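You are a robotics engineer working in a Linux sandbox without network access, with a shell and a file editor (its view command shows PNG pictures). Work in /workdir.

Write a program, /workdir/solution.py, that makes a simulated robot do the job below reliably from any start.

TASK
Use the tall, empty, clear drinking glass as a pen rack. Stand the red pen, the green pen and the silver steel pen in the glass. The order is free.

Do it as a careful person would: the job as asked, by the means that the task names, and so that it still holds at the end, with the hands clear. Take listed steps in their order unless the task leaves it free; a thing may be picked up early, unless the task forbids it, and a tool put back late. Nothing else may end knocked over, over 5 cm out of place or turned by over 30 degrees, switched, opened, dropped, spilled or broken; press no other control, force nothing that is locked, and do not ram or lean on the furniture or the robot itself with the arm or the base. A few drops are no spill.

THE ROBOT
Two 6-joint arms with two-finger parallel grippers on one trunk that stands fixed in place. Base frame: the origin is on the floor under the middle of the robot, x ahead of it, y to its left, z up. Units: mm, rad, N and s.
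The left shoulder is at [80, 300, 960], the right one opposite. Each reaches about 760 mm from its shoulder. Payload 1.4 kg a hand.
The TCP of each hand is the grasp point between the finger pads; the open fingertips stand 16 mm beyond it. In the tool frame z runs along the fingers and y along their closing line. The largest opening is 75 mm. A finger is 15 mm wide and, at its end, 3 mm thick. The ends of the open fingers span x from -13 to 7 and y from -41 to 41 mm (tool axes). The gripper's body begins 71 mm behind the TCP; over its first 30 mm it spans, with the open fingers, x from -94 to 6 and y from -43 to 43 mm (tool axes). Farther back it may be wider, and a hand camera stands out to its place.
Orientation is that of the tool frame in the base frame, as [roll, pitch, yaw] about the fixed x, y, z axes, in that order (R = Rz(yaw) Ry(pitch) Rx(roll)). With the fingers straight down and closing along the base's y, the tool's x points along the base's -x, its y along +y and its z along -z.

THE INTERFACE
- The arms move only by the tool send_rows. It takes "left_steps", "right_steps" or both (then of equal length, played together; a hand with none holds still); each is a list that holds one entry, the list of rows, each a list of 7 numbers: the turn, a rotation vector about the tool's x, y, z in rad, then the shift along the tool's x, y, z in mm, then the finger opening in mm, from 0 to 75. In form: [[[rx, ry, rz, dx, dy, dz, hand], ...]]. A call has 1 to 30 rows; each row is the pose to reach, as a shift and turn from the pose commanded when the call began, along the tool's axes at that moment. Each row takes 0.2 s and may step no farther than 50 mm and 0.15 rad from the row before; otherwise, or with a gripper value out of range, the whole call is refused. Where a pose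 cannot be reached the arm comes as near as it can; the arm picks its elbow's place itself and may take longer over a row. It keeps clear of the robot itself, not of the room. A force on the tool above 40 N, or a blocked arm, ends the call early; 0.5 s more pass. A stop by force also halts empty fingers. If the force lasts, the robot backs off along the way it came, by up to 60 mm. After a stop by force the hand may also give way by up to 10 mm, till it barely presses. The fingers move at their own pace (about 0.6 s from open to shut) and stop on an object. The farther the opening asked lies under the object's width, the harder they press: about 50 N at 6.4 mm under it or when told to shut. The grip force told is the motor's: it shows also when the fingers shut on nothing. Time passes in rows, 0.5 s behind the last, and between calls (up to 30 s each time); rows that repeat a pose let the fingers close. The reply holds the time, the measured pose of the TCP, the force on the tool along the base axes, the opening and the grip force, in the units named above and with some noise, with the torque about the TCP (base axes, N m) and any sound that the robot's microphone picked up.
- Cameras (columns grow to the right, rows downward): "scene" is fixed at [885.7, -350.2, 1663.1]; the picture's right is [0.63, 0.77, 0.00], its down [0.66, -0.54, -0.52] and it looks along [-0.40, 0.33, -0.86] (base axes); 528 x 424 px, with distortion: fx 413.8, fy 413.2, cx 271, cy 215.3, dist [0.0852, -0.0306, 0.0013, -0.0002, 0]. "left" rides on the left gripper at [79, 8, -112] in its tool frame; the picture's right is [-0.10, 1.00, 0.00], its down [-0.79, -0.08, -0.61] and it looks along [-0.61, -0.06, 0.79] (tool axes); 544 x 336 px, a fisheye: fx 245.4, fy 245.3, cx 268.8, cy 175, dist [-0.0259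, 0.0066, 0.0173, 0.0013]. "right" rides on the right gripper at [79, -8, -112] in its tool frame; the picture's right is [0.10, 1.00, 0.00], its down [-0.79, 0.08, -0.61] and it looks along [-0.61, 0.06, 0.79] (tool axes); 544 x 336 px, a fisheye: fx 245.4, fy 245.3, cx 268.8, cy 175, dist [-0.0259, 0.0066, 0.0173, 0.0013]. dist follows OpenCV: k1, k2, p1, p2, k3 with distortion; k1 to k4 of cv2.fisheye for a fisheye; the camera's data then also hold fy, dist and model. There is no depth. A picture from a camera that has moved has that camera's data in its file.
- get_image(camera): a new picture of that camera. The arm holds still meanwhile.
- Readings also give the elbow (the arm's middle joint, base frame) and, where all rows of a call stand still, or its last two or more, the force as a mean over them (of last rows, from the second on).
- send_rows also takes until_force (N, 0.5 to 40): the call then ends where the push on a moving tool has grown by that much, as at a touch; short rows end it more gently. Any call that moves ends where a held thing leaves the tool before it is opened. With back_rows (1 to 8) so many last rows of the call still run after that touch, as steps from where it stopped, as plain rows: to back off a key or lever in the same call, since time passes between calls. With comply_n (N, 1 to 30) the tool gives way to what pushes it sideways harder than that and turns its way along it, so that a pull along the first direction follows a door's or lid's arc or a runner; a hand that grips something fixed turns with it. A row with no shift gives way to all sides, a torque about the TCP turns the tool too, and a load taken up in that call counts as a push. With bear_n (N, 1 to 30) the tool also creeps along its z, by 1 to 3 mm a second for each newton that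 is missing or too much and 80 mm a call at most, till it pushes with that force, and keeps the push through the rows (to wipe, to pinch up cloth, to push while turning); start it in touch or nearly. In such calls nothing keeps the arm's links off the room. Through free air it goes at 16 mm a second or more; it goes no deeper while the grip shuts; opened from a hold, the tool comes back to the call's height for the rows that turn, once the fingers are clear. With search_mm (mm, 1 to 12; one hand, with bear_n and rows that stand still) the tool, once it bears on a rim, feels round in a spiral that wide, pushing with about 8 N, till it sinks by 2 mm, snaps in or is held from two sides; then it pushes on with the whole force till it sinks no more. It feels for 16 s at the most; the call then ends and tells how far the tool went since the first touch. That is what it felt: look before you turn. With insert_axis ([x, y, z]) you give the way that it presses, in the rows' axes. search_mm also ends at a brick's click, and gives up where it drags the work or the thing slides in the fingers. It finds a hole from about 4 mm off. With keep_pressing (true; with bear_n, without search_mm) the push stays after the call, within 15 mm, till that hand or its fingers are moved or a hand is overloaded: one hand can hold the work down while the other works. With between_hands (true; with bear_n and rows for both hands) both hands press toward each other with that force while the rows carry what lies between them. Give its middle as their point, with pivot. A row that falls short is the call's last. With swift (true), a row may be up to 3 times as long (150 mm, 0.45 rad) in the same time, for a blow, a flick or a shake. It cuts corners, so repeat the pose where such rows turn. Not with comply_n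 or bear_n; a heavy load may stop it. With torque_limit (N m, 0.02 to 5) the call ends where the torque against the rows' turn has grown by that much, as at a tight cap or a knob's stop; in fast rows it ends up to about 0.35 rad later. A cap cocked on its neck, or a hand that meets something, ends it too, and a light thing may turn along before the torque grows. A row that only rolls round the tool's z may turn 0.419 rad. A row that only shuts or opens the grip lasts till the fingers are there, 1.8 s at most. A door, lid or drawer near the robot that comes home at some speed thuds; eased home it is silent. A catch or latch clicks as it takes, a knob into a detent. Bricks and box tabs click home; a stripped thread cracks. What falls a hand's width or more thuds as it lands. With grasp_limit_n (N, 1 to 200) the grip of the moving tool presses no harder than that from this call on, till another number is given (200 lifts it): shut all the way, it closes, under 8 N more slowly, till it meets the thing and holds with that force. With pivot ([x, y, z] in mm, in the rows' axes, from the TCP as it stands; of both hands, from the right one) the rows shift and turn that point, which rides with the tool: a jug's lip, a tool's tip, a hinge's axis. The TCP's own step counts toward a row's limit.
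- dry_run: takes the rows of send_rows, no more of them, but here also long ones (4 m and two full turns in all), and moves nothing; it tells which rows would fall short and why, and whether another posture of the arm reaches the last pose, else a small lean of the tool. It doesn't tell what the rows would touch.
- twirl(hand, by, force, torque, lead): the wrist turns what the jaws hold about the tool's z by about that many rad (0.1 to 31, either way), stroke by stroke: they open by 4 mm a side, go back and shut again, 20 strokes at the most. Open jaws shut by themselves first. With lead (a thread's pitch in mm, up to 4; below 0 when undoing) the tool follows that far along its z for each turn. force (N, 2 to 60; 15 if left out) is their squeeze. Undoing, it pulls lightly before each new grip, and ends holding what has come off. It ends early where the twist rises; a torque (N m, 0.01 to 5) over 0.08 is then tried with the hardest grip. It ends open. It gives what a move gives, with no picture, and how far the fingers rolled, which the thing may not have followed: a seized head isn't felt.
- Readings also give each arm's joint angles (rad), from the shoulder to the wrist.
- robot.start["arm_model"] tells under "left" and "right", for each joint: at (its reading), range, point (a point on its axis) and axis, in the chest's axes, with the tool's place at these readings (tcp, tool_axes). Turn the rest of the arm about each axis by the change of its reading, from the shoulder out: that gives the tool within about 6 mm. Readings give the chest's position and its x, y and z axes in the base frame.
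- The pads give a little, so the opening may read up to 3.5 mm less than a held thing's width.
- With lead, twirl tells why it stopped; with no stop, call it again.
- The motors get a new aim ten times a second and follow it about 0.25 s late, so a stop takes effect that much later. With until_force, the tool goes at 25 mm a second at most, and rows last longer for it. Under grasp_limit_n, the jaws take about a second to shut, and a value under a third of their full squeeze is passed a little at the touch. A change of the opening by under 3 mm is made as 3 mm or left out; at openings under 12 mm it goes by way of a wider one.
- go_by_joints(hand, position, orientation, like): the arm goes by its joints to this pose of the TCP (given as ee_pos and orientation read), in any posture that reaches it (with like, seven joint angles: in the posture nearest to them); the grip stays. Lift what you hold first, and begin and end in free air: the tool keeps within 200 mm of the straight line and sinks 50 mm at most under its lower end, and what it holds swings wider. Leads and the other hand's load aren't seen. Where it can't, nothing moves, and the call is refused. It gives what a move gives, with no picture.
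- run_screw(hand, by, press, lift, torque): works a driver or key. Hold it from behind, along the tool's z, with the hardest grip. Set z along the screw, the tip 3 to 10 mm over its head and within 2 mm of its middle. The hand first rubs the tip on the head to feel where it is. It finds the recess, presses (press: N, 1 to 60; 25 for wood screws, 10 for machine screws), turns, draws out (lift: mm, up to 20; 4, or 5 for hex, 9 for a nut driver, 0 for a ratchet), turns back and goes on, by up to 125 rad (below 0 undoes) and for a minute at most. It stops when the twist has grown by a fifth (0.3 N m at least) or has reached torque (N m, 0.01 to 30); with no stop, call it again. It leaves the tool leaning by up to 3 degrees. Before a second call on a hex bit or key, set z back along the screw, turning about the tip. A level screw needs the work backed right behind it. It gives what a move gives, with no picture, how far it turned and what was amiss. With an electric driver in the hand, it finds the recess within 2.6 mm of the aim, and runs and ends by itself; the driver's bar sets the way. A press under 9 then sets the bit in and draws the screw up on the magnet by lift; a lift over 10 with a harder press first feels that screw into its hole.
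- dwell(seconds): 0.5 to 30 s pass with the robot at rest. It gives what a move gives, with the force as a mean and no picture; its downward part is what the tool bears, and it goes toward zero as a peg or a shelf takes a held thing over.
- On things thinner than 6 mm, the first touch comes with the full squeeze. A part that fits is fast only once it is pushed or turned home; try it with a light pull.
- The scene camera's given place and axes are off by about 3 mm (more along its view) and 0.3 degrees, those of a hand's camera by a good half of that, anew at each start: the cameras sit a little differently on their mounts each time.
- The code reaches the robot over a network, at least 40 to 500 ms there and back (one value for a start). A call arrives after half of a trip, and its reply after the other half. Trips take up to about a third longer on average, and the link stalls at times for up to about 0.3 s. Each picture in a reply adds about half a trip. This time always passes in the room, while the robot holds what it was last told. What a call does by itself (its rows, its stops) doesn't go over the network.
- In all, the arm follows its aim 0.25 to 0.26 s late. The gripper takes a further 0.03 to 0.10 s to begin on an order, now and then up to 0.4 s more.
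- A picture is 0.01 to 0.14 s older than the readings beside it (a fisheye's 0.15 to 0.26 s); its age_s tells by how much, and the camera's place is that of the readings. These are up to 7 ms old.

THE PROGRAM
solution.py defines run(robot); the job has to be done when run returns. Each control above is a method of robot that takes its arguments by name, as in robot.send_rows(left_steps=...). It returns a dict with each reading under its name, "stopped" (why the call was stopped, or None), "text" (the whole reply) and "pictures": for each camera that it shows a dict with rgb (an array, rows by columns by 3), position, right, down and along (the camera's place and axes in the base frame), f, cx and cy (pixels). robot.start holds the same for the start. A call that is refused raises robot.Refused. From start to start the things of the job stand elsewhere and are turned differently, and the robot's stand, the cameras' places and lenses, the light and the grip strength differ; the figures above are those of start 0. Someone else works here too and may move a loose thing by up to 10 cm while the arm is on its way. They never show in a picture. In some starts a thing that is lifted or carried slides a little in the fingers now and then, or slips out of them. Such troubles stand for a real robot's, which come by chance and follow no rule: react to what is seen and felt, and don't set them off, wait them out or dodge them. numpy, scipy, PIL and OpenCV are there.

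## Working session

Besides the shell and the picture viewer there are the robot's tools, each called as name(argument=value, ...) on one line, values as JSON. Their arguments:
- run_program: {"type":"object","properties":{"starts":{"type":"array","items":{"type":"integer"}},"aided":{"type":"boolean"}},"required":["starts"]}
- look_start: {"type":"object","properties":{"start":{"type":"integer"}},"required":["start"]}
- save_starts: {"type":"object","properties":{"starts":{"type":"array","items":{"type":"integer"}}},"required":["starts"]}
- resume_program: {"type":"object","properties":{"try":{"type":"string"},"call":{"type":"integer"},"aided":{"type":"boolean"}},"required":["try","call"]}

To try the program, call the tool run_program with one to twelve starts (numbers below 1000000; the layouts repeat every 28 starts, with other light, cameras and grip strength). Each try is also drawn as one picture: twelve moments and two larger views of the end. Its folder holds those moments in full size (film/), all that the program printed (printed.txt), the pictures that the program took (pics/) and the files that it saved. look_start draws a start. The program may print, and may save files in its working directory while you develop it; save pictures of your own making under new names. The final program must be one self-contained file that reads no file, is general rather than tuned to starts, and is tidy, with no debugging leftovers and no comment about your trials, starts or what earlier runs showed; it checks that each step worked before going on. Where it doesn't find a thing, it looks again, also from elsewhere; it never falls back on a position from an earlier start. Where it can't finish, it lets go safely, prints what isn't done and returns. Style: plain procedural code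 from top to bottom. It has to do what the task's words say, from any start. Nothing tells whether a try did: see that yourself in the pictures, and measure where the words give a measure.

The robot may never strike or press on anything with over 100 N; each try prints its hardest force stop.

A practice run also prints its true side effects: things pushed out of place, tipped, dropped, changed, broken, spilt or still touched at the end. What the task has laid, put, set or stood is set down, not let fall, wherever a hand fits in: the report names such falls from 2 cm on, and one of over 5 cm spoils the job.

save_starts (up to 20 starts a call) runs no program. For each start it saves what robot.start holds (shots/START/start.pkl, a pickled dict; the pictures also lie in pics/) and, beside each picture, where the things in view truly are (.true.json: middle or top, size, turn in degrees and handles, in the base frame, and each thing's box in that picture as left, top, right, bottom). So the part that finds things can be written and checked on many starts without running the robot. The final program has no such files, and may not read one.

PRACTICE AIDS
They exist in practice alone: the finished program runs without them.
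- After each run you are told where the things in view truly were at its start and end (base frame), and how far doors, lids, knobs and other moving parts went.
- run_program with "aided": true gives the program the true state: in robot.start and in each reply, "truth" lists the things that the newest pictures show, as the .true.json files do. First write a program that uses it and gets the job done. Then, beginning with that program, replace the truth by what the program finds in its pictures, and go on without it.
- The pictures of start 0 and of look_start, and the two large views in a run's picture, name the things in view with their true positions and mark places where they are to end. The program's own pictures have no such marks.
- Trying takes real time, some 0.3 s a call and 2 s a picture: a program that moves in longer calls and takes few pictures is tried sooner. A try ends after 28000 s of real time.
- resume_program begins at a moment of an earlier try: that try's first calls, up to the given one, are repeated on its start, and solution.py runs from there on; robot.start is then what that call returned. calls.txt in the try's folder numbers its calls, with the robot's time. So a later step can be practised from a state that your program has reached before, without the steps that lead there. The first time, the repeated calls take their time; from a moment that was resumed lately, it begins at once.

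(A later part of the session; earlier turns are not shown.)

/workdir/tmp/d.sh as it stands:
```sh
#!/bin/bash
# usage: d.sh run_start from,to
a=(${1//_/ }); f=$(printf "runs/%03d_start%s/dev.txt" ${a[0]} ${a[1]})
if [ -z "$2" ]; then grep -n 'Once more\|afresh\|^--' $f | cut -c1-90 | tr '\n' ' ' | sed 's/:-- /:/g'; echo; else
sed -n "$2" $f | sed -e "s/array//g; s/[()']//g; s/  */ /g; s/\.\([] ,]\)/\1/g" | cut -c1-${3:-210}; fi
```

run_program(starts=[104,48,31,84,53,21,35,97,165,73,90,116], aided=true)

```text
start 104: the program ran to its end; ended at 528 s after 384 calls; force stops 0; side effects: none; picture: runs/019_start104/film.png
truly, at the start (base frame, mm): pen middle [566.0, 14.0, 785.0], turned 15.0 degrees; drinking glass middle [710.0, 32.0, 838.0], turned -61.0 degrees; pen middle [695.0, -224.0, 785.0], turned -145.0 degrees; steel pen middle [589.0, -80.0, 785.0], turned 177.0 degrees; foil pouch middle [780.0, 280.0, 782.0], turned -95.0 degrees; water bottle middle [770.0, 150.0, 886.0], turned -90.0 degrees; foil pouch middle [780.0, 390.0, 782.0], turned -86.0 degrees; lid middle [770.0, 150.0, 990.0], turned -90.0 degrees; sponge middle [775.0, 515.0, 796.0]
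truly, at the end (base frame, mm): pen middle [683.0, 26.0, 857.0], turned 155.0 degrees; drinking glass middle [704.0, 28.0, 838.0], turned -58.0 degrees; pen middle [693.0, 39.0, 855.0], turned 179.0 degrees; steel pen middle [691.0, 10.0, 851.0], turned -156.0 degrees
truly, parts that move: sealer arm turns from 0 (shut) to 24 (open) degrees: -0 at the start, -0 to -0 on the way, -0 at the end
Once more: the green pen is held up in the glass
Once more: the green pen is held up in the glass
The steel pen stands in the glass.
The red pen stands in the glass.
The green pen stands in the glass.

start 48: the program ran to its end; ended at 499 s after 360 calls; force stops 0; side effects: none; picture: runs/019_start48/film.png
truly, at the start (base frame, mm): pen middle [566.0, 14.0, 785.0], turned 15.0 degrees; drinking glass middle [710.0, 32.0, 838.0], turned -61.0 degrees; pen middle [695.0, -224.0, 785.0], turned -145.0 degrees; steel pen middle [589.0, -80.0, 785.0], turned 177.0 degrees; foil pouch middle [780.0, 280.0, 782.0], turned -95.0 degrees; water bottle middle [770.0, 150.0, 886.0], turned -90.0 degrees; foil pouch middle [780.0, 390.0, 782.0], turned -86.0 degrees; lid middle [770.0, 150.0, 990.0], turned -90.0 degrees; sponge middle [775.0, 515.0, 796.0]
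truly, at the end (base frame, mm): pen middle [703.0, 11.0, 858.0], turned 45.0 degrees; drinking glass middle [710.0, 32.0, 838.0], turned -61.0 degrees; pen middle [690.0, 25.0, 858.0], turned 5.0 degrees; steel pen middle [706.0, 45.0, 846.0], turned 44.0 degrees
truly, parts that move: sealer arm turns from 0 (shut) to 24 (open) degrees: -0 at the start, -0 to -0 on the way, -0 at the end
Starting afresh: the steel pen is not seen between the fingers
The steel pen stands in the glass.
The red pen stands in the glass.
The green pen stands in the glass.

start 31: the program ran to its end; ended at 160 s after 118 calls; force stops 0; side effects: pen is still touched; picture: runs/019_start31/film.png
truly, at the start (base frame, mm): pen middle [642.0, 87.0, 785.0], turned 178.0 degrees; drinking glass middle [605.0, -7.0, 838.0], turned 37.0 degrees; pen middle [551.0, -197.0, 785.0], turned 83.0 degrees; steel pen middle [432.0, -39.0, 785.0], turned 65.0 degrees; water bottle middle [720.0, 200.0, 886.0], turned -90.0 degrees; foil pouch middle [730.0, 330.0, 782.0], turned -95.0 degrees; lid middle [720.0, 200.0, 990.0], turned -90.0 degrees; foil pouch middle [730.0, 440.0, 782.0], turned -86.0 degrees; sponge middle [725.0, 565.0, 796.0]
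truly, at the end (base frame, mm): pen middle [681.0, 140.0, 824.0], turned 177.0 degrees; drinking glass middle [604.0, -8.0, 838.0], turned 39.0 degrees; pen middle [551.0, -197.0, 785.0], turned 83.0 degrees; steel pen middle [623.0, -10.0, 850.0], turned -14.0 degrees; water bottle middle [720.0, 200.0, 886.0], turned -90.0 degrees; lid middle [720.0, 200.0, 990.0], turned -90.0 degrees; foil pouch middle [730.0, 330.0, 782.0], turned -95.0 degrees; foil pouch middle [730.0, 440.0, 782.0], turned -86.0 degrees; wash bowl middle [990.0, 130.0, 810.0], turned -90.0 degrees; sealer arm middle [946.0, 300.0, 916.0], turned to -0.0 degrees (shut 0.0, open 24.0); bag sealer middle [960.0, 300.0, 825.0], turned -90.0 degrees; beaker middle [870.0, 480.0, 841.0], turned -90.0 degrees; sponge middle [725.0, 565.0, 796.0]
truly, parts that move: sealer arm turns from 0 (shut) to 24 (open) degrees: -0 at the start, -0 to -0 on the way, -0 at the end
Starting afresh: the red pen lies too far from where it was seen
Starting afresh: there is no clear way for the left hand
Starting afresh: there is no clear way for the left hand
Starting afresh: there is no clear way for the left hand
Starting afresh: there is no clear way for the left hand
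Starting afresh: there is no clear way for the left hand
Starting afresh: there is no clear way for the left hand
The steel pen stands in the glass.
Not done: the red pen is not seen standing in the glass.
Not done: the green pen is not seen standing in the glass.

start 84: the program ran to its end; ended at 491 s after 327 calls; force stops 0; side effects: none; picture: runs/019_start84/film.png
truly, at the start (base frame, mm): pen middle [527.0, 192.0, 785.0], turned -155.0 degrees; drinking glass middle [778.0, -168.0, 838.0], turned -108.0 degrees; pen middle [643.0, -191.0, 785.0], turned 86.0 degrees; steel pen middle [537.0, 32.0, 785.0], turned 17.0 degrees; foil pouch middle [780.0, 280.0, 782.0], turned -95.0 degrees; water bottle middle [770.0, 150.0, 886.0], turned -90.0 degrees; foil pouch middle [780.0, 390.0, 782.0], turned -86.0 degrees; lid middle [770.0, 150.0, 990.0], turned -90.0 degrees; sponge middle [775.0, 515.0, 796.0]
truly, at the end (base frame, mm): pen middle [776.0, -169.0, 853.0], turned -36.0 degrees; drinking glass middle [778.0, -169.0, 838.0], turned -111.0 degrees; pen middle [789.0, -169.0, 853.0], turned 120.0 degrees; steel pen middle [771.0, -165.0, 846.0], turned 114.0 degrees
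truly, parts that move: top bench pedestal drawer slides from 0 (shut) to 455 (open) mm: 0 at the start, 0 to 0 on the way, 0 at the end
Once more: the green pen is not seen clearly over the glass
Once more: the green pen is not seen clearly over the glass
The steel pen stands in the glass.
The red pen stands in the glass.
The green pen stands in the glass.

start 53: the program ran to its end; ended at 461 s after 333 calls; force stops 0; side effects: none; picture: runs/019_start53/film.png
truly, at the start (base frame, mm): pen middle [579.0, 195.0, 785.0], turned -65.0 degrees; drinking glass middle [624.0, 63.0, 838.0], turned -99.0 degrees; pen middle [651.0, -118.0, 785.0], turned 148.0 degrees; steel pen middle [454.0, 91.0, 785.0], turned 116.0 degrees; water bottle middle [720.0, 200.0, 886.0], turned -90.0 degrees; foil pouch middle [730.0, 330.0, 782.0], turned -95.0 degrees; lid middle [720.0, 200.0, 990.0], turned -90.0 degrees; foil pouch middle [730.0, 440.0, 782.0], turned -86.0 degrees; sponge middle [725.0, 565.0, 796.0]
truly, at the end (base frame, mm): pen middle [606.0, 75.0, 858.0], turned -33.0 degrees; drinking glass middle [624.0, 63.0, 838.0], turned -99.0 degrees; pen middle [618.0, 71.0, 857.0], turned -8.0 degrees; steel pen middle [633.0, 46.0, 849.0], turned 84.0 degrees
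truly, parts that move: sealer arm turns from 0 (shut) to 24 (open) degrees: -0 at the start, -0 to -0 on the way, -0 at the end; top bench pedestal drawer slides from 0 (shut) to 455 (open) mm: 0 at the start, 0 to 0 on the way, 0 at the end
Starting afresh: the steel pen is not under the hand
Once more: the steel pen is held up in the glass
Once more: the steel pen is not seen clearly over the glass
Once more: the green pen is held up in the glass
The steel pen stands in the glass.
The red pen stands in the glass.
The green pen stands in the glass.

start 21: the program ran to its end; ended at 948 s after 645 calls; force stops 0; side effects: steel pen is still touched; picture: runs/019_start21/film.png
truly, at the start (base frame, mm): pen middle [569.0, 335.0, 785.0], turned 175.0 degrees; drinking glass middle [775.0, 114.0, 838.0], turned 12.0 degrees; pen middle [587.0, -73.0, 785.0], turned 20.0 degrees; steel pen middle [560.0, 172.0, 785.0], turned -29.0 degrees
truly, at the end (base frame, mm): pen middle [757.0, 101.0, 855.0], turned 101.0 degrees; drinking glass middle [768.0, 112.0, 838.0], turned 8.0 degrees; pen middle [767.0, 105.0, 853.0], turned -87.0 degrees; steel pen middle [738.0, 106.0, 1034.0], turned 18.0 degrees; lid middle [770.0, 250.0, 990.0], turned -90.0 degrees; water bottle middle [770.0, 250.0, 886.0], turned -90.0 degrees; foil pouch middle [780.0, 380.0, 782.0], turned -95.0 degrees; sealer arm middle [996.0, 350.0, 916.0], turned to -0.0 degrees (shut 0.0, open 24.0); wash bowl middle [1040.0, 180.0, 810.0], turned -90.0 degrees
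truly, parts that move: top bench pedestal drawer slides from 0 (shut) to 455 (open) mm: 0 at the start, 0 to 0 on the way, 0 at the end; sealer arm turns from 0 (shut) to 24 (open) degrees: -0 at the start, -0 to -0 on the way, -0 at the end
Starting afresh: the steel pen lies too far from where it was seen
Starting afresh: the steel pen lies too far from where it was seen
Starting afresh: the steel pen is not under the hand
Once more: the green pen is held up in the glass
Once more: the green pen is held up in the glass
Once more: the pen has slipped out of the left hand
Starting afresh: the pen has slipped out of the left hand
Starting afresh: the steel pen is not under the hand
Once more: the pen has slipped out of the left hand
Starting afresh: the pen has slipped out of the left hand
Once more: the steel pen is held up in the glass
Once more: the steel pen is held up in the glass
Once more: the steel pen is held up in the glass
Once more: the left hand was stopped: stopped in row 5 (left hand): the arm was blocked; the commanded pose is now the measured one
Starting afresh: the steel pen does not go into the glass
Not done: the steel pen is not seen standing in the glass.
The red pen stands in the glass.
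The green pen stands in the glass.

start 35: the program ran to its end; ended at 372 s after 271 calls; force stops 0; side effects: none; picture: runs/019_start35/film.png
truly, at the start (base frame, mm): pen middle [535.0, 284.0, 785.0], turned -63.0 degrees; drinking glass middle [691.0, -23.0, 838.0], turned 116.0 degrees; pen middle [627.0, -160.0, 785.0], turned -81.0 degrees; steel pen middle [448.0, 138.0, 785.0], turned 37.0 degrees; water bottle middle [720.0, 200.0, 886.0], turned -90.0 degrees; foil pouch middle [730.0, 330.0, 782.0], turned -95.0 degrees; lid middle [720.0, 200.0, 990.0], turned -90.0 degrees; foil pouch middle [730.0, 440.0, 782.0], turned -86.0 degrees; sponge middle [725.0, 565.0, 796.0]
truly, at the end (base frame, mm): pen middle [676.0, -9.0, 857.0], turned -27.0 degrees; drinking glass middle [690.0, -23.0, 838.0], turned 117.0 degrees; pen middle [676.0, -39.0, 858.0], turned 23.0 degrees; steel pen middle [687.0, -21.0, 844.0], turned 26.0 degrees
truly, parts that move: sealer arm turns from 0 (shut) to 24 (open) degrees: -0 at the start, -0 to -0 on the way, -0 at the end
Starting afresh: the steel pen is not seen between the fingers
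The steel pen stands in the glass.
The red pen stands in the glass.
The green pen stands in the glass.

start 97: the program ran to its end; ended at 412 s after 305 calls; force stops 0; side effects: none; picture: runs/019_start97/film.png
truly, at the start (base frame, mm): pen middle [514.0, 93.0, 785.0], turned 85.0 degrees; drinking glass middle [592.0, 106.0, 838.0], turned -91.0 degrees; pen middle [608.0, -134.0, 785.0], turned 16.0 degrees; steel pen middle [425.0, 107.0, 785.0], turned 102.0 degrees; water bottle middle [720.0, 200.0, 886.0], turned -90.0 degrees; foil pouch middle [730.0, 330.0, 782.0], turned -95.0 degrees; lid middle [720.0, 200.0, 990.0], turned -90.0 degrees; foil pouch middle [730.0, 440.0, 782.0], turned -86.0 degrees; sponge middle [725.0, 565.0, 796.0]
truly, at the end (base frame, mm): pen middle [584.0, 127.0, 858.0], turned 133.0 degrees; drinking glass middle [593.0, 108.0, 838.0], turned -88.0 degrees; pen middle [571.0, 109.0, 859.0], turned 180.0 degrees; steel pen middle [596.0, 110.0, 844.0], turned -80.0 degrees
truly, parts that move: sealer arm turns from 0 (shut) to 24 (open) degrees: -0 at the start, -0 to -0 on the way, -0 at the end
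Starting afresh: the pen has slipped out of the left hand
The steel pen stands in the glass.
The red pen stands in the glass.
The green pen stands in the glass.

start 165: the program ran to its end; ended at 192 s after 135 calls; force stops 0; side effects: pen is still touched; picture: runs/019_start165/film.png
truly, at the start (base frame, mm): pen middle [579.0, 195.0, 785.0], turned -65.0 degrees; drinking glass middle [624.0, 63.0, 838.0], turned -99.0 degrees; pen middle [651.0, -118.0, 785.0], turned 148.0 degrees; steel pen middle [454.0, 91.0, 785.0], turned 116.0 degrees; water bottle middle [720.0, 200.0, 886.0], turned -90.0 degrees; foil pouch middle [730.0, 330.0, 782.0], turned -95.0 degrees; lid middle [720.0, 200.0, 990.0], turned -90.0 degrees; foil pouch middle [730.0, 440.0, 782.0], turned -86.0 degrees; sponge middle [725.0, 565.0, 796.0]
truly, at the end (base frame, mm): pen middle [623.0, 164.0, 835.0], turned -64.0 degrees; drinking glass middle [624.0, 63.0, 838.0], turned -99.0 degrees; pen middle [651.0, -118.0, 785.0], turned 148.0 degrees; steel pen middle [624.0, 64.0, 845.0], turned -135.0 degrees; water bottle middle [720.0, 200.0, 886.0], turned -90.0 degrees; foil pouch middle [730.0, 330.0, 782.0], turned -95.0 degrees; lid middle [720.0, 200.0, 990.0], turned -90.0 degrees; foil pouch middle [730.0, 440.0, 782.0], turned -86.0 degrees; sealer arm middle [946.0, 300.0, 916.0], turned to -0.0 degrees (shut 0.0, open 24.0); sponge middle [725.0, 565.0, 796.0]; beaker middle [870.0, 480.0, 841.0], turned -90.0 degrees; bag sealer middle [960.0, 300.0, 825.0], turned -90.0 degrees; wash bowl middle [990.0, 130.0, 810.0], turned -90.0 degrees; top bench pedestal drawer middle [623.0, 500.0, 503.0], slid to 0.0 (shut 0.0, open 455.0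)
truly, parts that move: sealer arm turns from 0 (shut) to 24 (open) degrees: -0 at the start, -0 to -0 on the way, -0 at the end; top bench pedestal drawer slides from 0 (shut) to 455 (open) mm: 0 at the start, 0 to 0 on the way, 0 at the end
Starting afresh: the red pen is not under the hand
Starting afresh: there is no clear way for the left hand
Starting afresh: there is no clear way for the left hand
Starting afresh: there is no clear way for the left hand
Starting afresh: there is no clear way for the left hand
Starting afresh: there is no clear way for the left hand
Starting afresh: there is no clear way for the left hand
The steel pen stands in the glass.
Not done: the red pen is not seen standing in the glass.
Not done: the green pen is not seen standing in the glass.

start 73: the program ran to its end; ended at 589 s after 377 calls; force stops 0; side effects: none; picture: runs/019_start73/film.png
truly, at the start (base frame, mm): pen middle [481.0, 213.0, 785.0], turned 148.0 degrees; drinking glass middle [679.0, -91.0, 838.0], turned 55.0 degrees; pen middle [541.0, -125.0, 785.0], turned -177.0 degrees; steel pen middle [518.0, 9.0, 785.0], turned -159.0 degrees; water bottle middle [720.0, 200.0, 886.0], turned -90.0 degrees; foil pouch middle [730.0, 330.0, 782.0], turned -95.0 degrees; lid middle [720.0, 200.0, 990.0], turned -90.0 degrees; foil pouch middle [730.0, 440.0, 782.0], turned -86.0 degrees; sponge middle [725.0, 565.0, 796.0]
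truly, at the end (base frame, mm): pen middle [662.0, -76.0, 857.0], turned -24.0 degrees; drinking glass middle [678.0, -90.0, 838.0], turned 56.0 degrees; pen middle [664.0, -104.0, 858.0], turned -142.0 degrees; steel pen middle [655.0, -95.0, 851.0], turned -140.0 degrees
truly, parts that move: top bench pedestal drawer slides from 0 (shut) to 455 (open) mm: 0 at the start, 0 to 0 on the way, 0 at the end
Starting afresh: the pen has slipped out of the right hand
The steel pen stands in the glass.
The red pen stands in the glass.
The green pen stands in the glass.

start 90: the program ran to its end; ended at 368 s after 279 calls; force stops 0; side effects: none; picture: runs/019_start90/film.png
truly, at the start (base frame, mm): pen middle [538.0, -19.0, 785.0], turned 117.0 degrees; drinking glass middle [672.0, -82.0, 838.0], turned -166.0 degrees; pen middle [566.0, -199.0, 785.0], turned -178.0 degrees; steel pen middle [389.0, -63.0, 785.0], turned 114.0 degrees; foil pouch middle [680.0, 280.0, 782.0], turned -95.0 degrees; water bottle middle [670.0, 150.0, 886.0], turned -90.0 degrees; foil pouch middle [680.0, 390.0, 782.0], turned -86.0 degrees; lid middle [670.0, 150.0, 990.0], turned -90.0 degrees; sponge middle [675.0, 515.0, 796.0]; beaker middle [820.0, 430.0, 841.0], turned -90.0 degrees; top bench pedestal drawer middle [573.0, 450.0, 503.0], slid to 0.0 (shut 0.0, open 455.0)
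truly, at the end (base frame, mm): pen middle [658.0, -97.0, 857.0], turned 10.0 degrees; drinking glass middle [672.0, -84.0, 838.0], turned -171.0 degrees; pen middle [655.0, -78.0, 857.0], turned 174.0 degrees; steel pen middle [694.0, -86.0, 850.0], turned -170.0 degrees; foil pouch middle [680.0, 390.0, 782.0], turned -86.0 degrees; sponge middle [675.0, 515.0, 796.0]; foil pouch middle [680.0, 280.0, 782.0], turned -95.0 degrees; lid middle [670.0, 150.0, 990.0], turned -90.0 degrees; water bottle middle [670.0, 150.0, 886.0], turned -90.0 degrees
truly, parts that move: top bench pedestal drawer slides from 0 (shut) to 455 (open) mm: 0 at the start, 0 to 0 on the way, 0 at the end; sealer arm turns from 0 (shut) to 24 (open) degrees: -0 at the start, -0 to -0 on the way, -0 at the end
The steel pen stands in the glass.
The red pen stands in the glass.
The green pen stands in the glass.

start 116: the program ran to its end; ended at 546 s after 351 calls; force stops 0; side effects: none; picture: runs/019_start116/film.png
truly, at the start (base frame, mm): pen middle [581.0, 303.0, 785.0], turned 141.0 degrees; drinking glass middle [773.0, 58.0, 838.0], turned -38.0 degrees; pen middle [660.0, -191.0, 785.0], turned 143.0 degrees; steel pen middle [536.0, -14.0, 785.0], turned 144.0 degrees
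truly, at the end (base frame, mm): pen middle [767.0, 68.0, 853.0], turned 173.0 degrees; drinking glass middle [772.0, 57.0, 838.0], turned -35.0 degrees; pen middle [496.0, 78.0, 784.0], turned -93.0 degrees; steel pen middle [765.0, 54.0, 846.0], turned 159.0 degrees
truly, parts that move: sealer arm turns from 0 (shut) to 24 (open) degrees: -0 at the start, -0 to -0 on the way, -0 at the end; top bench pedestal drawer slides from 0 (shut) to 455 (open) mm: 0 at the start, 0 to 0 on the way, 0 at the end
Starting afresh: the steel pen is not under the hand
Starting afresh: the steel pen is not under the hand
Starting afresh: no pen lies within reach
Starting afresh: no pen lies within reach
Starting afresh: no pen lies within reach
Starting afresh: no pen lies within reach
Starting afresh: no pen lies within reach
The steel pen stands in the glass.
The red pen stands in the glass.
Not done: the green pen is not seen standing in the glass.
```

```bash
cd /workdir && for s in 31 165; do tmp/d.sh 19_$s; n=$(grep -n "^-- survey" runs/019_start$s/dev.txt | tail -1 | cut -d: -f1); tmp/d.sh 19_$s "$n,+52p" 190; done
```

```text
3:survey 11:watch 18:hover steel 28:touch steel 42:shut steel 49:lifted 52:above steel 67:bottom steel 81:release steel 86:confirm steel 93:survey 101:hover red 111:Starting afresh: the red pen lies too far from where it was seen 113:survey 121:hover red 131:touch red 151:touch red 169:shut red 176:lay red 177:Starting afresh: there is no clear way for the left hand 178:lay red 179:Starting afresh: there is no clear way for the left hand 180:lay red 181:Starting afresh: there is no clear way for the left hand 182:lay red 183:Starting afresh: there is no clear way for the left hand 184:lay red 185:Starting afresh: there is no clear way for the left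 hand 186:lay red 187:Starting afresh: there is no clear way for the left hand 
-- survey
 pic 14 scene pen, [693, 139, 784], 176, 54 drink, [604, -8, 838], 39, 0 pen, [551, -197, 785], 83, 0 steel, [623, -10, 850], -14, 76
 bottle [718 196] 0.81 [ 406 -250]
 glass [602 -12] 0.75
 red {xy: [736.5, 125 ], yaw: 6.07, score: 0.52}
 green {xy: [ 548.5, -202.5], yaw: 1.45, score: 0.78}
 steel {xy: [672.5, 307.5], yaw: 4.57, score: 0.26}
 {name: red, hand: left, flip: 3.14, skew: 0.0, lean: -0.79, roll: -0.17, ahead: 28.0, fetch: True, cost: 44.06}
-- hover red
 l t 113.7 23 [ 358.2 -265.1 -121.8] [-4.1 -0.1 3.3] at [667.4, 134.7, 842.5] F [-10.8, 3.6, 0.4] open 39.6 0.0 
 l t 115.5 1 [ 4.1 0.1 -3.5] [-0.7 0.1 -0.4] at [670.8, 134.9, 838.8] F [-14.6, 4.4, 0.4] open 39.6 0.1 
 pic 15 left pen, [693, 139, 784], 176, 54 drink, [604, -8, 838], 39, 0 pen, [551, -197, 785], 83, 0 steel, [623, -10, 850], -14, 76
 edge nan 0.0 -9.0
 edge nan 0.0 81.0
 hover {xy: [711 , 138.5], yaw: 6.18, score: 0.54} [-25.5 13.5]
 close {xy: [691.51, 140.55], yaw: 6.18, score: 0.81} [-19.49 2.05] 0.0 -19.6
 hover {xy: [672.5, 142.5], yaw: 9.32, score: 0.63} [-64 17.5]
 close {xy: [687.97, 140.34], yaw: 6.18, score: 0.84} [15.47 -2.16] 0.0 15.6
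-- touch red
 l t 117.2 2 [-10.3 1.8 0.4] [ 0.2 1.3 -9.7] at [660.7, 138.0, 829.5] F [3.8, -0.4, -0.8] open 39.6 0.1 
 l t 118.2 2 [ 6.9 -0.5 -12 ] [ 0.4 -1.1 12.2] at [668.0, 136.4, 829.7] F [-7.5, 2.7, 1.6] open 39.6 0.1 
 l t 119.0 1 [ 1.8 0.7 -6 ] [-3.1 0.1 -3.9] at [666.7, 137.2, 819.8] F [-5.7, 3.0, 1.0] open 39.6 0.0 
 l t 119.8 1 [ 2.7 0.1 -6 ] [0.1 0.1 0.2] at [669.5, 137.4, 814.0] F [-14.3, 4.3, 1.6] open 39.6 0.0 
 l t 120.5 1 [ 0 -0 -6] [ 0.8 -1 1.5] at [670.3, 136.4, 809.5] F [-6.1, 2.0, 1.1] open 39.6 0.0 
 l t 121.3 1 [ 0 -0 -6] [ 0.8 -1.7 -0.4] at [671.1, 134.7, 803.1] F [1.4, 0.6, 0.4] open 39.6 0.1 
 l t 122.1 1 [-0.4 1.9 -6 ] [ 2.1 -1 3.8] at [672.8, 135.6, 800.9] F [4.7, -3.6, -0.1] open 39.6 0.1 
 l t 122.9 1 [-1.6 1.2 -6 ] [-0.2 0.3 0.7] at [671.0, 137.1, 795.6] F [0.9, -0.6, 1.2] open 39.6 0.0 
 l t 123.7 1 [ 0 -0 -6] [ 0.7 -0.6 1.8] at [671.7, 136.5, 791.4] F [3.0, -1.2, 1.3] open 39.6 0.0 
 l t 124.4 1 [-0 0 -6] [1.3 0 5 ] at [673.0, 136.5, 790.4] F [-3.0, 0.4, 3.7] open 39.6 0.1 
 l t 125.2 1 [-1.7 0.6 -6 ] [ 3.4 -1.5 5.3] at [674.7, 135.6, 789.7] F [-8.0, 2.4, 5.3] open 39.6 0.0 
 pic 16 left pen, [693, 139, 784], 176, 54 drink, [604, -8, 838], 39, 0 pen, [551, -197, 785], 83, 0 steel, [623, -10, 850], -14, 76
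 edge nan 0.0 -3.0
 edge nan 0.0 87.0
 close {xy: [699.87, 140.5 ], yaw: 6.18, score: 0.95} [-26.24 6.78] 0.0 -26.8
 miss 31.54 -5.32 0.0 True 11.26
 l t 126.4 2 [-0 0 20] [ 0.3 0.4 -18.5] at [675.0, 136.0, 791.2] F [6.4, -3.7, -1.6] open 39.6 0.0 
 l t 127.8 4 [-10.3 -1.1 40.2] [ -4.6 3.2 -11.3] at [660.1, 138.1, 820.1] F [1.1, -0.5, -1.8] open 39.6 0.2 
 l t 129.8 2 [ 4.6 -3.3 11.3] [-1.9 1.8 0.7] at [662.8, 136.7, 832.1] F [-1.1, -0.3, -0.7] open 39.6 0.1 
-- touch red
 l t 131.8 7 [-28.6 6.8 7.1] [ 1 0.8 -1.2] at [635.2, 144.3, 838.0] F [8.7, -3.0, -0.8] open 39.6 0.0 
 l t 133.9 2 [ 6.3 -0 -20 ] [ 0.6 -1.6 14.3] at [642.1, 142.6, 832.1] F [-6.6, 2.5, -0.1] open 39.6 0.0 
 l t 134.7 1 [ 1.5 1.1 -6 ] [-0.1 -0.7 -1 ] at [643.5, 143.0, 825.1] F [-4.3, 2.0, 1.1] open 39.6 0.0 
 l t 135.4 1 [ 0 0 -7.6] [2.1 0.3 3.1] at [645.6, 143.3, 820.6] F [1.4, -1.8, 1.2] open 39.6 0.0 
 l t 136.2 1 [ 0 0 -6] [ 2 -1.9 3.8] at [647.6, 141.4, 818.4] F [-0.9, 0.7, 2.0] open 39.6 0.0 
 l t 137.0 1 [-2.3 1.9 -6 ] [-0.3 -0.9 -0.6] at [645.0, 142.4, 811.8] F [2.5, -1.0, 2.1] open 39.6 0.1 
 l t 137.8 1 [ 0 0 -6] [-0.8 0.8 -1.1] at [644.2, 143.2, 804.7] F [0.4, -0.9, 1.6] open 39.6 0.1 
 l t 138.5 1 [-0 0 -6] [ 0.6 -0.4 0 ] at [644.8, 142.8, 798.7] F [0.9, 0.7, 1.2] open 39.6 0.1 
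 l t 139.3 1 [ 0 0 -6] [-1.2 -0.9 -0.7] at [643.6, 141.9, 792.0] F [3.8, -1.9, 0.5] open 39.6 0.0 
 l t 140.1 1 [ 0.5 1.6 -6 ] [ 1.6 -0.3 4 ] at [645.7, 143.2, 790.0] F [1.2, -0.7, 2.8] open 39.6 0.0 
 l t 140.9 1 [ 0 -0 -6] [ 1.4 -0.3 5.6] at [647.1, 142.9, 789.6] F [-3.2, 1.0, 4.8] open 39.6 0.1 
 l t 141.7 1 [-2 0.9 -6 ] [ 3.9 -1.9 5.4] at [649.0, 141.9, 789.0] F [-1.2, -0.8, 5.3] open 39.6 0.1 
 pic 17 left pen, [693, 139, 784], 176, 54 drink, [604, -8, 838], 39, 0 pen, [551, -197, 785], 83, 0 steel, [623, -10, 850], -14, 76
 edge nan 0.0 -3.0
3:survey 11:watch 18:hover steel 28:touch steel 43:shut steel 49:lifted 52:above steel 70:bottom steel 86:release steel 91:confirm steel 98:survey 106:watch 113:hover red 123:Starting afresh: the red pen is not under the hand 126:survey 133:lookout 142:hover red 152:touch red 171:touch red 187:shut red 194:lay red 195:Starting afresh: there is no clear way for the left hand 196:lay red 197:Starting afresh: there is no clear way for the left hand 198:lay red 199:Starting afresh: there is no clear way for the left hand 200:lay red 201:Starting afresh: there is no clear way for the left hand 202:lay red 203:Starting afresh: there is no clear way for the left hand 204:lay red 205:Starting afresh: there is no clear way for the left hand 
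-- survey
 pic 17 scene pen, [624, 162, 785], -65, 0 drink, [624, 63, 838], -99, 0 pen, [651, -118, 785], 148, 0 steel, [624, 64, 845], -136, 85
 bottle [712 202] 0.5 [ 400 -242]
 glass [618.5 64.5] 0.81
 red {xy: [617.5, 164 ], yaw: 5.15, score: 0.31}
 green {xy: [ 643 , -118.5], yaw: 2.55, score: 0.65}
 steel {xy: [657.5, 27.5], yaw: 4.57, score: 0.22}
-- lookout
 l t 135.4 13 [ 72.7 -281.5 91.5] [-5.3 0.5 -0.1] at [381.3, 116.9, 1046.8] F [-3.5, 3.5, -3.9] open 75.0 0.1 
 pic 18 scene pen, [624, 162, 785], -65, 0 drink, [624, 63, 838], -99, 0 pen, [651, -118, 785], 148, 0 steel, [624, 64, 845], -136, 85
 red {xy: [617.5, 164 ], yaw: 5.15, score: 0.31}
 pic 19 left pen, [624, 162, 785], -65, 0 drink, [624, 63, 838], -99, 0 pen, [651, -118, 785], 148, 0 steel, [624, 64, 845], -136, 85
 aimed [ -6 1 -10] 0.0 0.55 0.22
 red {xy: [621, 160], yaw: 5.13, score: 0.79}
 l t 142.0 13 [-71.3 283.1 -86.9] [ 0.3 -0.6 0.1] at [310.3, 399.4, 960.1] F [3.3, 0.0, 2.3] open 75.0 0.1 
 {name: red, hand: left, flip: 3.14, skew: 0.0, lean: -0.61, roll: 0.0, ahead: 28.0, fetch: True, cost: 11.36}
-- hover red
 l t 148.1 19 [ 286.3 -184.3 -118.3] [-0.8 1.3 5.8] at [595.7, 216.4, 847.5] F [-11.6, 0.4, -0.3] open 40.1 0.0 
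 l t 149.9 1 [ 0.7 -1.3 -6 ] [ 0.3 -1 0.5] at [596.8, 214.1, 842.2] F [-6.8, 0.0, 1.2] open 40.1 0.0 
 pic 20 left pen, [624, 162, 785], -65, 0 drink, [624, 63, 838], -99, 0 pen, [651, -118, 785], 148, 0 steel, [624, 64, 845], -136, 85
 edge 13.5 0.26 0.0
 edge nan 0.0 81.0
 hover {xy: [619.5, 165.5], yaw: 5.15, score: 0.72} [-1.5 5.5]
 close {xy: [619.67, 165.14], yaw: 5.15, score: 0.9} [ 0.17 -0.36] 0.0 0.4
 hover {xy: [602.5, 202 ], yaw: 8.29, score: 0.64} [-18.5 42 ]
 close {xy: [616.87, 171.19], yaw: 5.15, score: 0.95} [ 14.37 -30.81] 0.0 34.0
-- touch red
 l t 151.4 1 [-1.2 2.1 -0.5] [-2.1 -1.8 -7.3] at [593.5, 214.4, 834.4] F [-9.2, 0.3, -1.2] open 40.1 0.0 
 l t 152.2 1 [2.1 1.8 3.7] [ 0.7 -0.9 3.6] at [596.3, 215.3, 841.7] F [-3.4, -0.4, -0.3] open 40.1 0.0 
 l t 153.2 2 [ 1.9 -4.5 -20 ] [ 4.4 2.7 10.7] at [602.6, 213.5, 832.4] F [-0.1, 1.0, 3.3] open 40.1 0.1 
 l t 154.1 2 [ -2.5 -3.2 -14.1] [-0.9 -0.3 -1.6] at [599.2, 210.0, 816.7] F [5.3, 0.5, 1.9] open 40.1 0.1 
 l t 154.9 1 [ 0 0 -6] [0 0.2 0.4] at [599.2, 210.2, 811.1] F [0.7, 1.1, 1.8] open 40.1 0.1 
 l t 155.6 1 [ 0 -0 -6] [ 0.1 -0.6 -1 ] at [599.3, 209.6, 804.1] F [-5.9, 1.3, 1.3] open 40.1 0.1 
 l t 156.4 1 [ 0 -0 -6] [ 0 -0.5 0.1] at [599.3, 209.1, 798.2] F [-0.5, 0.3, 1.9] open 40.1 0.0 
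 l t 157.2 1 [-0 0 -6] [0.5 0.1 2.9] at [599.8, 209.2, 795.1] F [-1.2, 0.5, 3.8] open 40.1 0.2 
 l t 157.9 1 [ 0 0 -6] [-0.1 0 5.8] at [599.7, 209.2, 794.9] F [2.5, 1.4, 6.3] open 40.1 0.3 
 l t 158.7 1 [ 0 -0 -6] [0.2 0.3 5.8] at [599.9, 209.5, 794.7] F [5.8, 1.8, 5.7] open 40.1 0.7 
 pic 21 left pen, [624, 162, 785], -65, 0 drink, [624, 63, 838], -99, 0 pen, [651, -118, 785], 148, 0 steel, [624, 64, 845], -136, 85
 edge nan 0.0 -3.0
 edge nan 0.0 87.0
 close {xy: [618.97, 167.98], yaw: 5.17, score: 0.95} [-2.14 6.49] 1.0 -6.8
 miss 6.86 0.84 1.0 True 3.57
 l t 159.9 2 [ 0 0 20] [ -0.2 -0.1 -19.2] at [599.7, 209.4, 795.5] F [-1.9, 1.4, 1.4] open 40.1 0.0 
 l t 161.2 4 [-3.2 7.4 42.7] [ -6.9 -4.5 -14.1] at [589.6, 212.3, 824.1] F [0.2, -0.5, -3.1] open 40.1 0.0 
 l t 163.5 3 [ 7.2 4.2 14.3] [ 2.3 -1.3 12.5] at [598.8, 215.5, 850.7] F [-14.6, -0.6, -1.3] open 40.1 0.0 
-- touch red
 l t 166.0 4 [-6.6 6.6 -9.5] [-0.7 1.1 -9.4] at [591.8, 223.3, 832.3] F [13.4, 0.7, -1.0] open 40.1 0.0 
 l t 168.0 2 [ 3 -6 -13.3] [ 3.8 3 13.8] at [598.6, 220.6, 832.1] F [2.2, 0.6, 1.6] open 40.1 0.0 
 l t 168.8 1 [-1.8 -3.9 -6 ] [ 0.6 0.9 -0.2] at [597.4, 217.6, 825.9] F [4.3, 1.3, 1.0] open 40.1 0.1 
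 l t 169.5 1 [-0.9 -1.8 -7.6] [0.6 0.5 2.3] at [597.1, 216.3, 820.6] F [0.1, 0.6, 2.2] open 40.1 0.0 
 l t 170.3 1 [-0 0 -6] [-0.8 -0.7 -0.7] at [596.3, 215.6, 813.9] F [-3.1, 0.7, 2.3] open 40.1 0.1 
 l t 171.0 1 [ 0 0 -6] [ 0.8 -0.2 1 ] at [597.1, 215.4, 808.9] F [-2.6, 0.8, 1.5] open 40.1 0.0 
 l t 171.8 1 [ 0 -0 -6] [-0.7 0.2 -0.6] at [596.4, 215.6, 802.3] F [-6.3, 0.3, 2.2] open 40.1 0.0 
```

```bash
cd /workdir && tmp/d.sh 19_116; grep -n "name'\|^   green\|^   glass \[" runs/019_start116/dev.txt | sed -e "s/array//g; s/[()']//g; s/  */ /g" | cut -c1-170; tmp/d.sh 19_21;  grep -n "name'" runs/019_start21/dev.txt | sed -e "s/array//g; s/[()']//g; s/  */ /g" | cut -c1-170
```

```text
3:survey 11:hover steel 21:touch steel 39:shut steel 46:lay steel 64:survey 72:watch 79:hover steel 89:touch steel 106:shut steel 113:lifted 116:above steel 133:bottom steel 149:release steel 154:confirm steel 161:survey 169:watch 176:hover steel 186:Starting afresh: the steel pen is not under the hand 189:survey 197:hover red 207:touch red 224:shut red 231:lay red 249:survey 256:lookout 264:watch 271:hover steel 281:Starting afresh: the steel pen is not under the hand 284:survey 291:lookout 299:watch 306:hover red 316:touch red 333:touch red 351:touch red 366:shut red 373:lifted 376:above red 395:bottom red 412:release red 417:confirm red 424:survey 432:hover green 442:touch green 456:shut green 463:lay green 479:survey 487:Starting afresh: no pen lies within reach 488:survey 496:Starting afresh: no pen lies within reach 497:survey 505:Starting afresh: no pen lies within reach 506:survey 514:Starting afresh: no pen lies within reach 515:survey 523:Starting afresh: no pen lies within reach 
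6: glass [779. 48.] 0.81
8: green {xy: [ 667.5, -207. ], yaw: 2.46, score: 0.77}
10: {name: steel, hand: left, flip: 0.0, skew: 0.0, lean: -0.7, roll: 0.0, ahead: 79.0, fetch: True, cost: 51.47}
67: glass [779. 48.] 0.8
69: green {xy: [ 667.5, -207. ], yaw: 2.46, score: 0.77}
71: {name: steel, hand: left, flip: 3.14, skew: 0.0, lean: 0.44, roll: 0.0, ahead: 103.0, fetch: False, cost: 45.77}
164: glass [779. 48.] 0.79
166: green {xy: [ 667.5, -207. ], yaw: 2.46, score: 0.78}
168: {name: steel, hand: left, flip: 0.0, skew: 0.0, lean: 0.26, roll: 0.0, ahead: 103.0, fetch: False, cost: 59.5}
192: glass [779. 48.] 0.8
194: green {xy: [ 667.5, -207. ], yaw: 2.46, score: 0.78}
196: {name: red, hand: left, flip: 0.0, skew: 0.0, lean: -0.35, roll: 0.0, ahead: 71.0, fetch: True, cost: 43.89}
252: glass [779. 48.] 0.8
254: green {xy: [ 667.5, -207. ], yaw: 2.46, score: 0.78}
263: {name: steel, hand: right, flip: 0.0, skew: 0.0, lean: 0.35, roll: 0.0, ahead: 103.0, fetch: False, cost: 127.5}
287: glass [779. 48.] 0.8
289: green {xy: [ 667.5, -207. ], yaw: 2.46, score: 0.78}
298: {name: red, hand: left, flip: 3.14, skew: 0.0, lean: 0.44, roll: 0.0, ahead: 116.0, fetch: False, cost: 41.89}
427: glass [777.5 48. ] 0.76
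429: green {xy: [ 667.5, -207. ], yaw: 2.46, score: 0.78}
431: {name: green, hand: right, flip: 0.0, skew: 0.14, lean: -0.7, roll: 0.0, ahead: 49.5, fetch: True, cost: 62.38}
482: glass [777.5 48. ] 0.76
484: green {xy: [782.5, 123.5], yaw: 4.38, score: 0.38}
486: {name: green, hand: right, flip: 0.0, skew: 0.0, lean: 0.0, roll: 0.0, ahead: 116.0, fetch: False, cost: inf}
491: glass [777.5 48. ] 0.76
493: green {xy: [781.5, 123.5], yaw: 4.36, score: 0.38}
495: {name: green, hand: right, flip: 0.0, skew: 0.0, lean: 0.0, roll: 0.0, ahead: 116.0, fetch: False, cost: inf}
500: glass [777.5 48. ] 0.76
502: green {xy: [782.5, 123.5], yaw: 4.38, score: 0.38}
504: {name: green, hand: right, flip: 0.0, skew: 0.0, lean: 0.0, roll: 0.0, ahead: 116.0, fetch: False, cost: inf}
509: glass [777.5 48. ] 0.76
511: green {xy: [782.5, 123.5], yaw: 4.38, score: 0.38}
513: {name: green, hand: right, flip: 0.0, skew: 0.0, lean: 0.0, roll: 0.0, ahead: 116.0, fetch: False, cost: inf}
518: glass [777.5 48. ] 0.76
520: green {xy: [782.5, 123.5], yaw: 4.38, score: 0.38}
522: {name: green, hand: right, flip: 0.0, skew: 0.0, lean: 0.0, roll: 0.0, ahead: 116.0, fetch: False, cost: inf}
3:survey 11:hover steel 22:touch steel 39:shut steel 46:lay steel 64:survey 72:watch 79:hover steel 89:touch steel 108:touch steel 126:Starting afresh: the steel pen lies too far from where it was seen 129:survey 137:watch 144:hover steel 154:Starting afresh: the steel pen lies too far from where it was seen 157:survey 165:watch 172:hover steel 182:Starting afresh: the steel pen is not under the hand 185:survey 193:hover red 203:touch red 220:shut red 227:lay red 245:survey 252:lookout 260:watch 267:hover red 277:touch red 291:shut red 297:lifted 300:above red 317:bottom red 334:release red 340:confirm red 347:survey 355:hover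 green 365:touch green 379:shut green 386:lay green 401:survey 408:lookout 417:watch 424:hover green 434:touch green 449:shut green 456:lifted 459:above green 480:bottom green 491:Once more: the green pen is held up in the glass 496:lifted 499:above green 514:bottom green 527:Once more: the green pen is held up in the glass 533:lifted 536:above green 553:bottom green 567:release green 572:confirm green 579:survey 587:watch 594:hover steel 604:touch steel 620:shut steel 627:lifted 630:above steel 633:Once more: the pen has slipped out of the left hand 634:Starting afresh: the pen has slipped out of the left hand 637:survey 645:watch 652:hover steel 662:Starting afresh: the steel pen is not under the hand 665:survey 673:watch 680:hover steel 690:touch steel 705:shut steel 711:lifted 714:above steel 717:Once more: the pen has slipped out of the left hand 718:Starting afresh: the pen has slipped out of the left hand 721:survey 729:hover steel 739:touch steel 754:shut steel 761:lay steel 778:survey 786:watch 793:hover steel 803:touch steel 818:shut steel 824:lifted 827:above steel 850:bottom steel 860:Once more: the steel pen is held up in the glass 864:lifted 867:above steel 884:bottom steel 894:Once more: the steel pen is held up in the glass 897:lifted 900:above steel 918:bottom steel 930:Once more: the steel pen is held up in the glass 935:lifted 938:above steel 943:Once more: the left hand was stopped: stopped in row 5 (left hand): the arm was blocke 944:Starting afresh: the steel pen does not go into the glass 
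10: {name: steel, hand: left, flip: 3.14, skew: 0.0, lean: -0.26, roll: 0.0, ahead: 62.0, fetch: True, cost: 39.73}
71: {name: steel, hand: left, flip: 3.14, skew: 0.0, lean: 0.35, roll: 0.0, ahead: 103.0, fetch: False, cost: 38.23}
136: {name: steel, hand: left, flip: 3.14, skew: 0.0, lean: 0.52, roll: 0.0, ahead: 103.0, fetch: False, cost: 66.31}
164: {name: steel, hand: left, flip: 3.14, skew: 0.0, lean: 0.52, roll: 0.0, ahead: 103.0, fetch: False, cost: 73.51}
192: {name: red, hand: left, flip: 0.0, skew: 0.0, lean: -0.26, roll: 0.0, ahead: 71.0, fetch: True, cost: 19.27}
259: {name: red, hand: left, flip: 0.0, skew: 0.0, lean: 0.26, roll: 0.0, ahead: 116.0, fetch: False, cost: 17.77}
354: {name: green, hand: right, flip: 3.14, skew: 0.0, lean: -0.7, roll: 0.0, ahead: 71.0, fetch: True, cost: 34.68}
416: {name: green, hand: left, flip: 3.14, skew: 0.0, lean: 0.26, roll: 0.0, ahead: 116.0, fetch: False, cost: 28.66}
586: {name: steel, hand: left, flip: 3.14, skew: 0.0, lean: 0.09, roll: 0.0, ahead: 103.0, fetch: False, cost: 69.8}
644: {name: steel, hand: left, flip: 0.0, skew: 0.0, lean: 0.35, roll: 0.0, ahead: 103.0, fetch: False, cost: 57.6}
672: {name: steel, hand: left, flip: 0.0, skew: 0.0, lean: 0.09, roll: 0.0, ahead: 103.0, fetch: False, cost: 63.04}
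728: {name: steel, hand: right, flip: 0.0, skew: 0.0, lean: -0.7, roll: 0.0, ahead: 62.0, fetch: True, cost: 61.6}
785: {name: steel, hand: left, flip: 0.0, skew: 0.0, lean: 0.35, roll: 0.0, ahead: 103.0, fetch: False, cost: 57.6}
```

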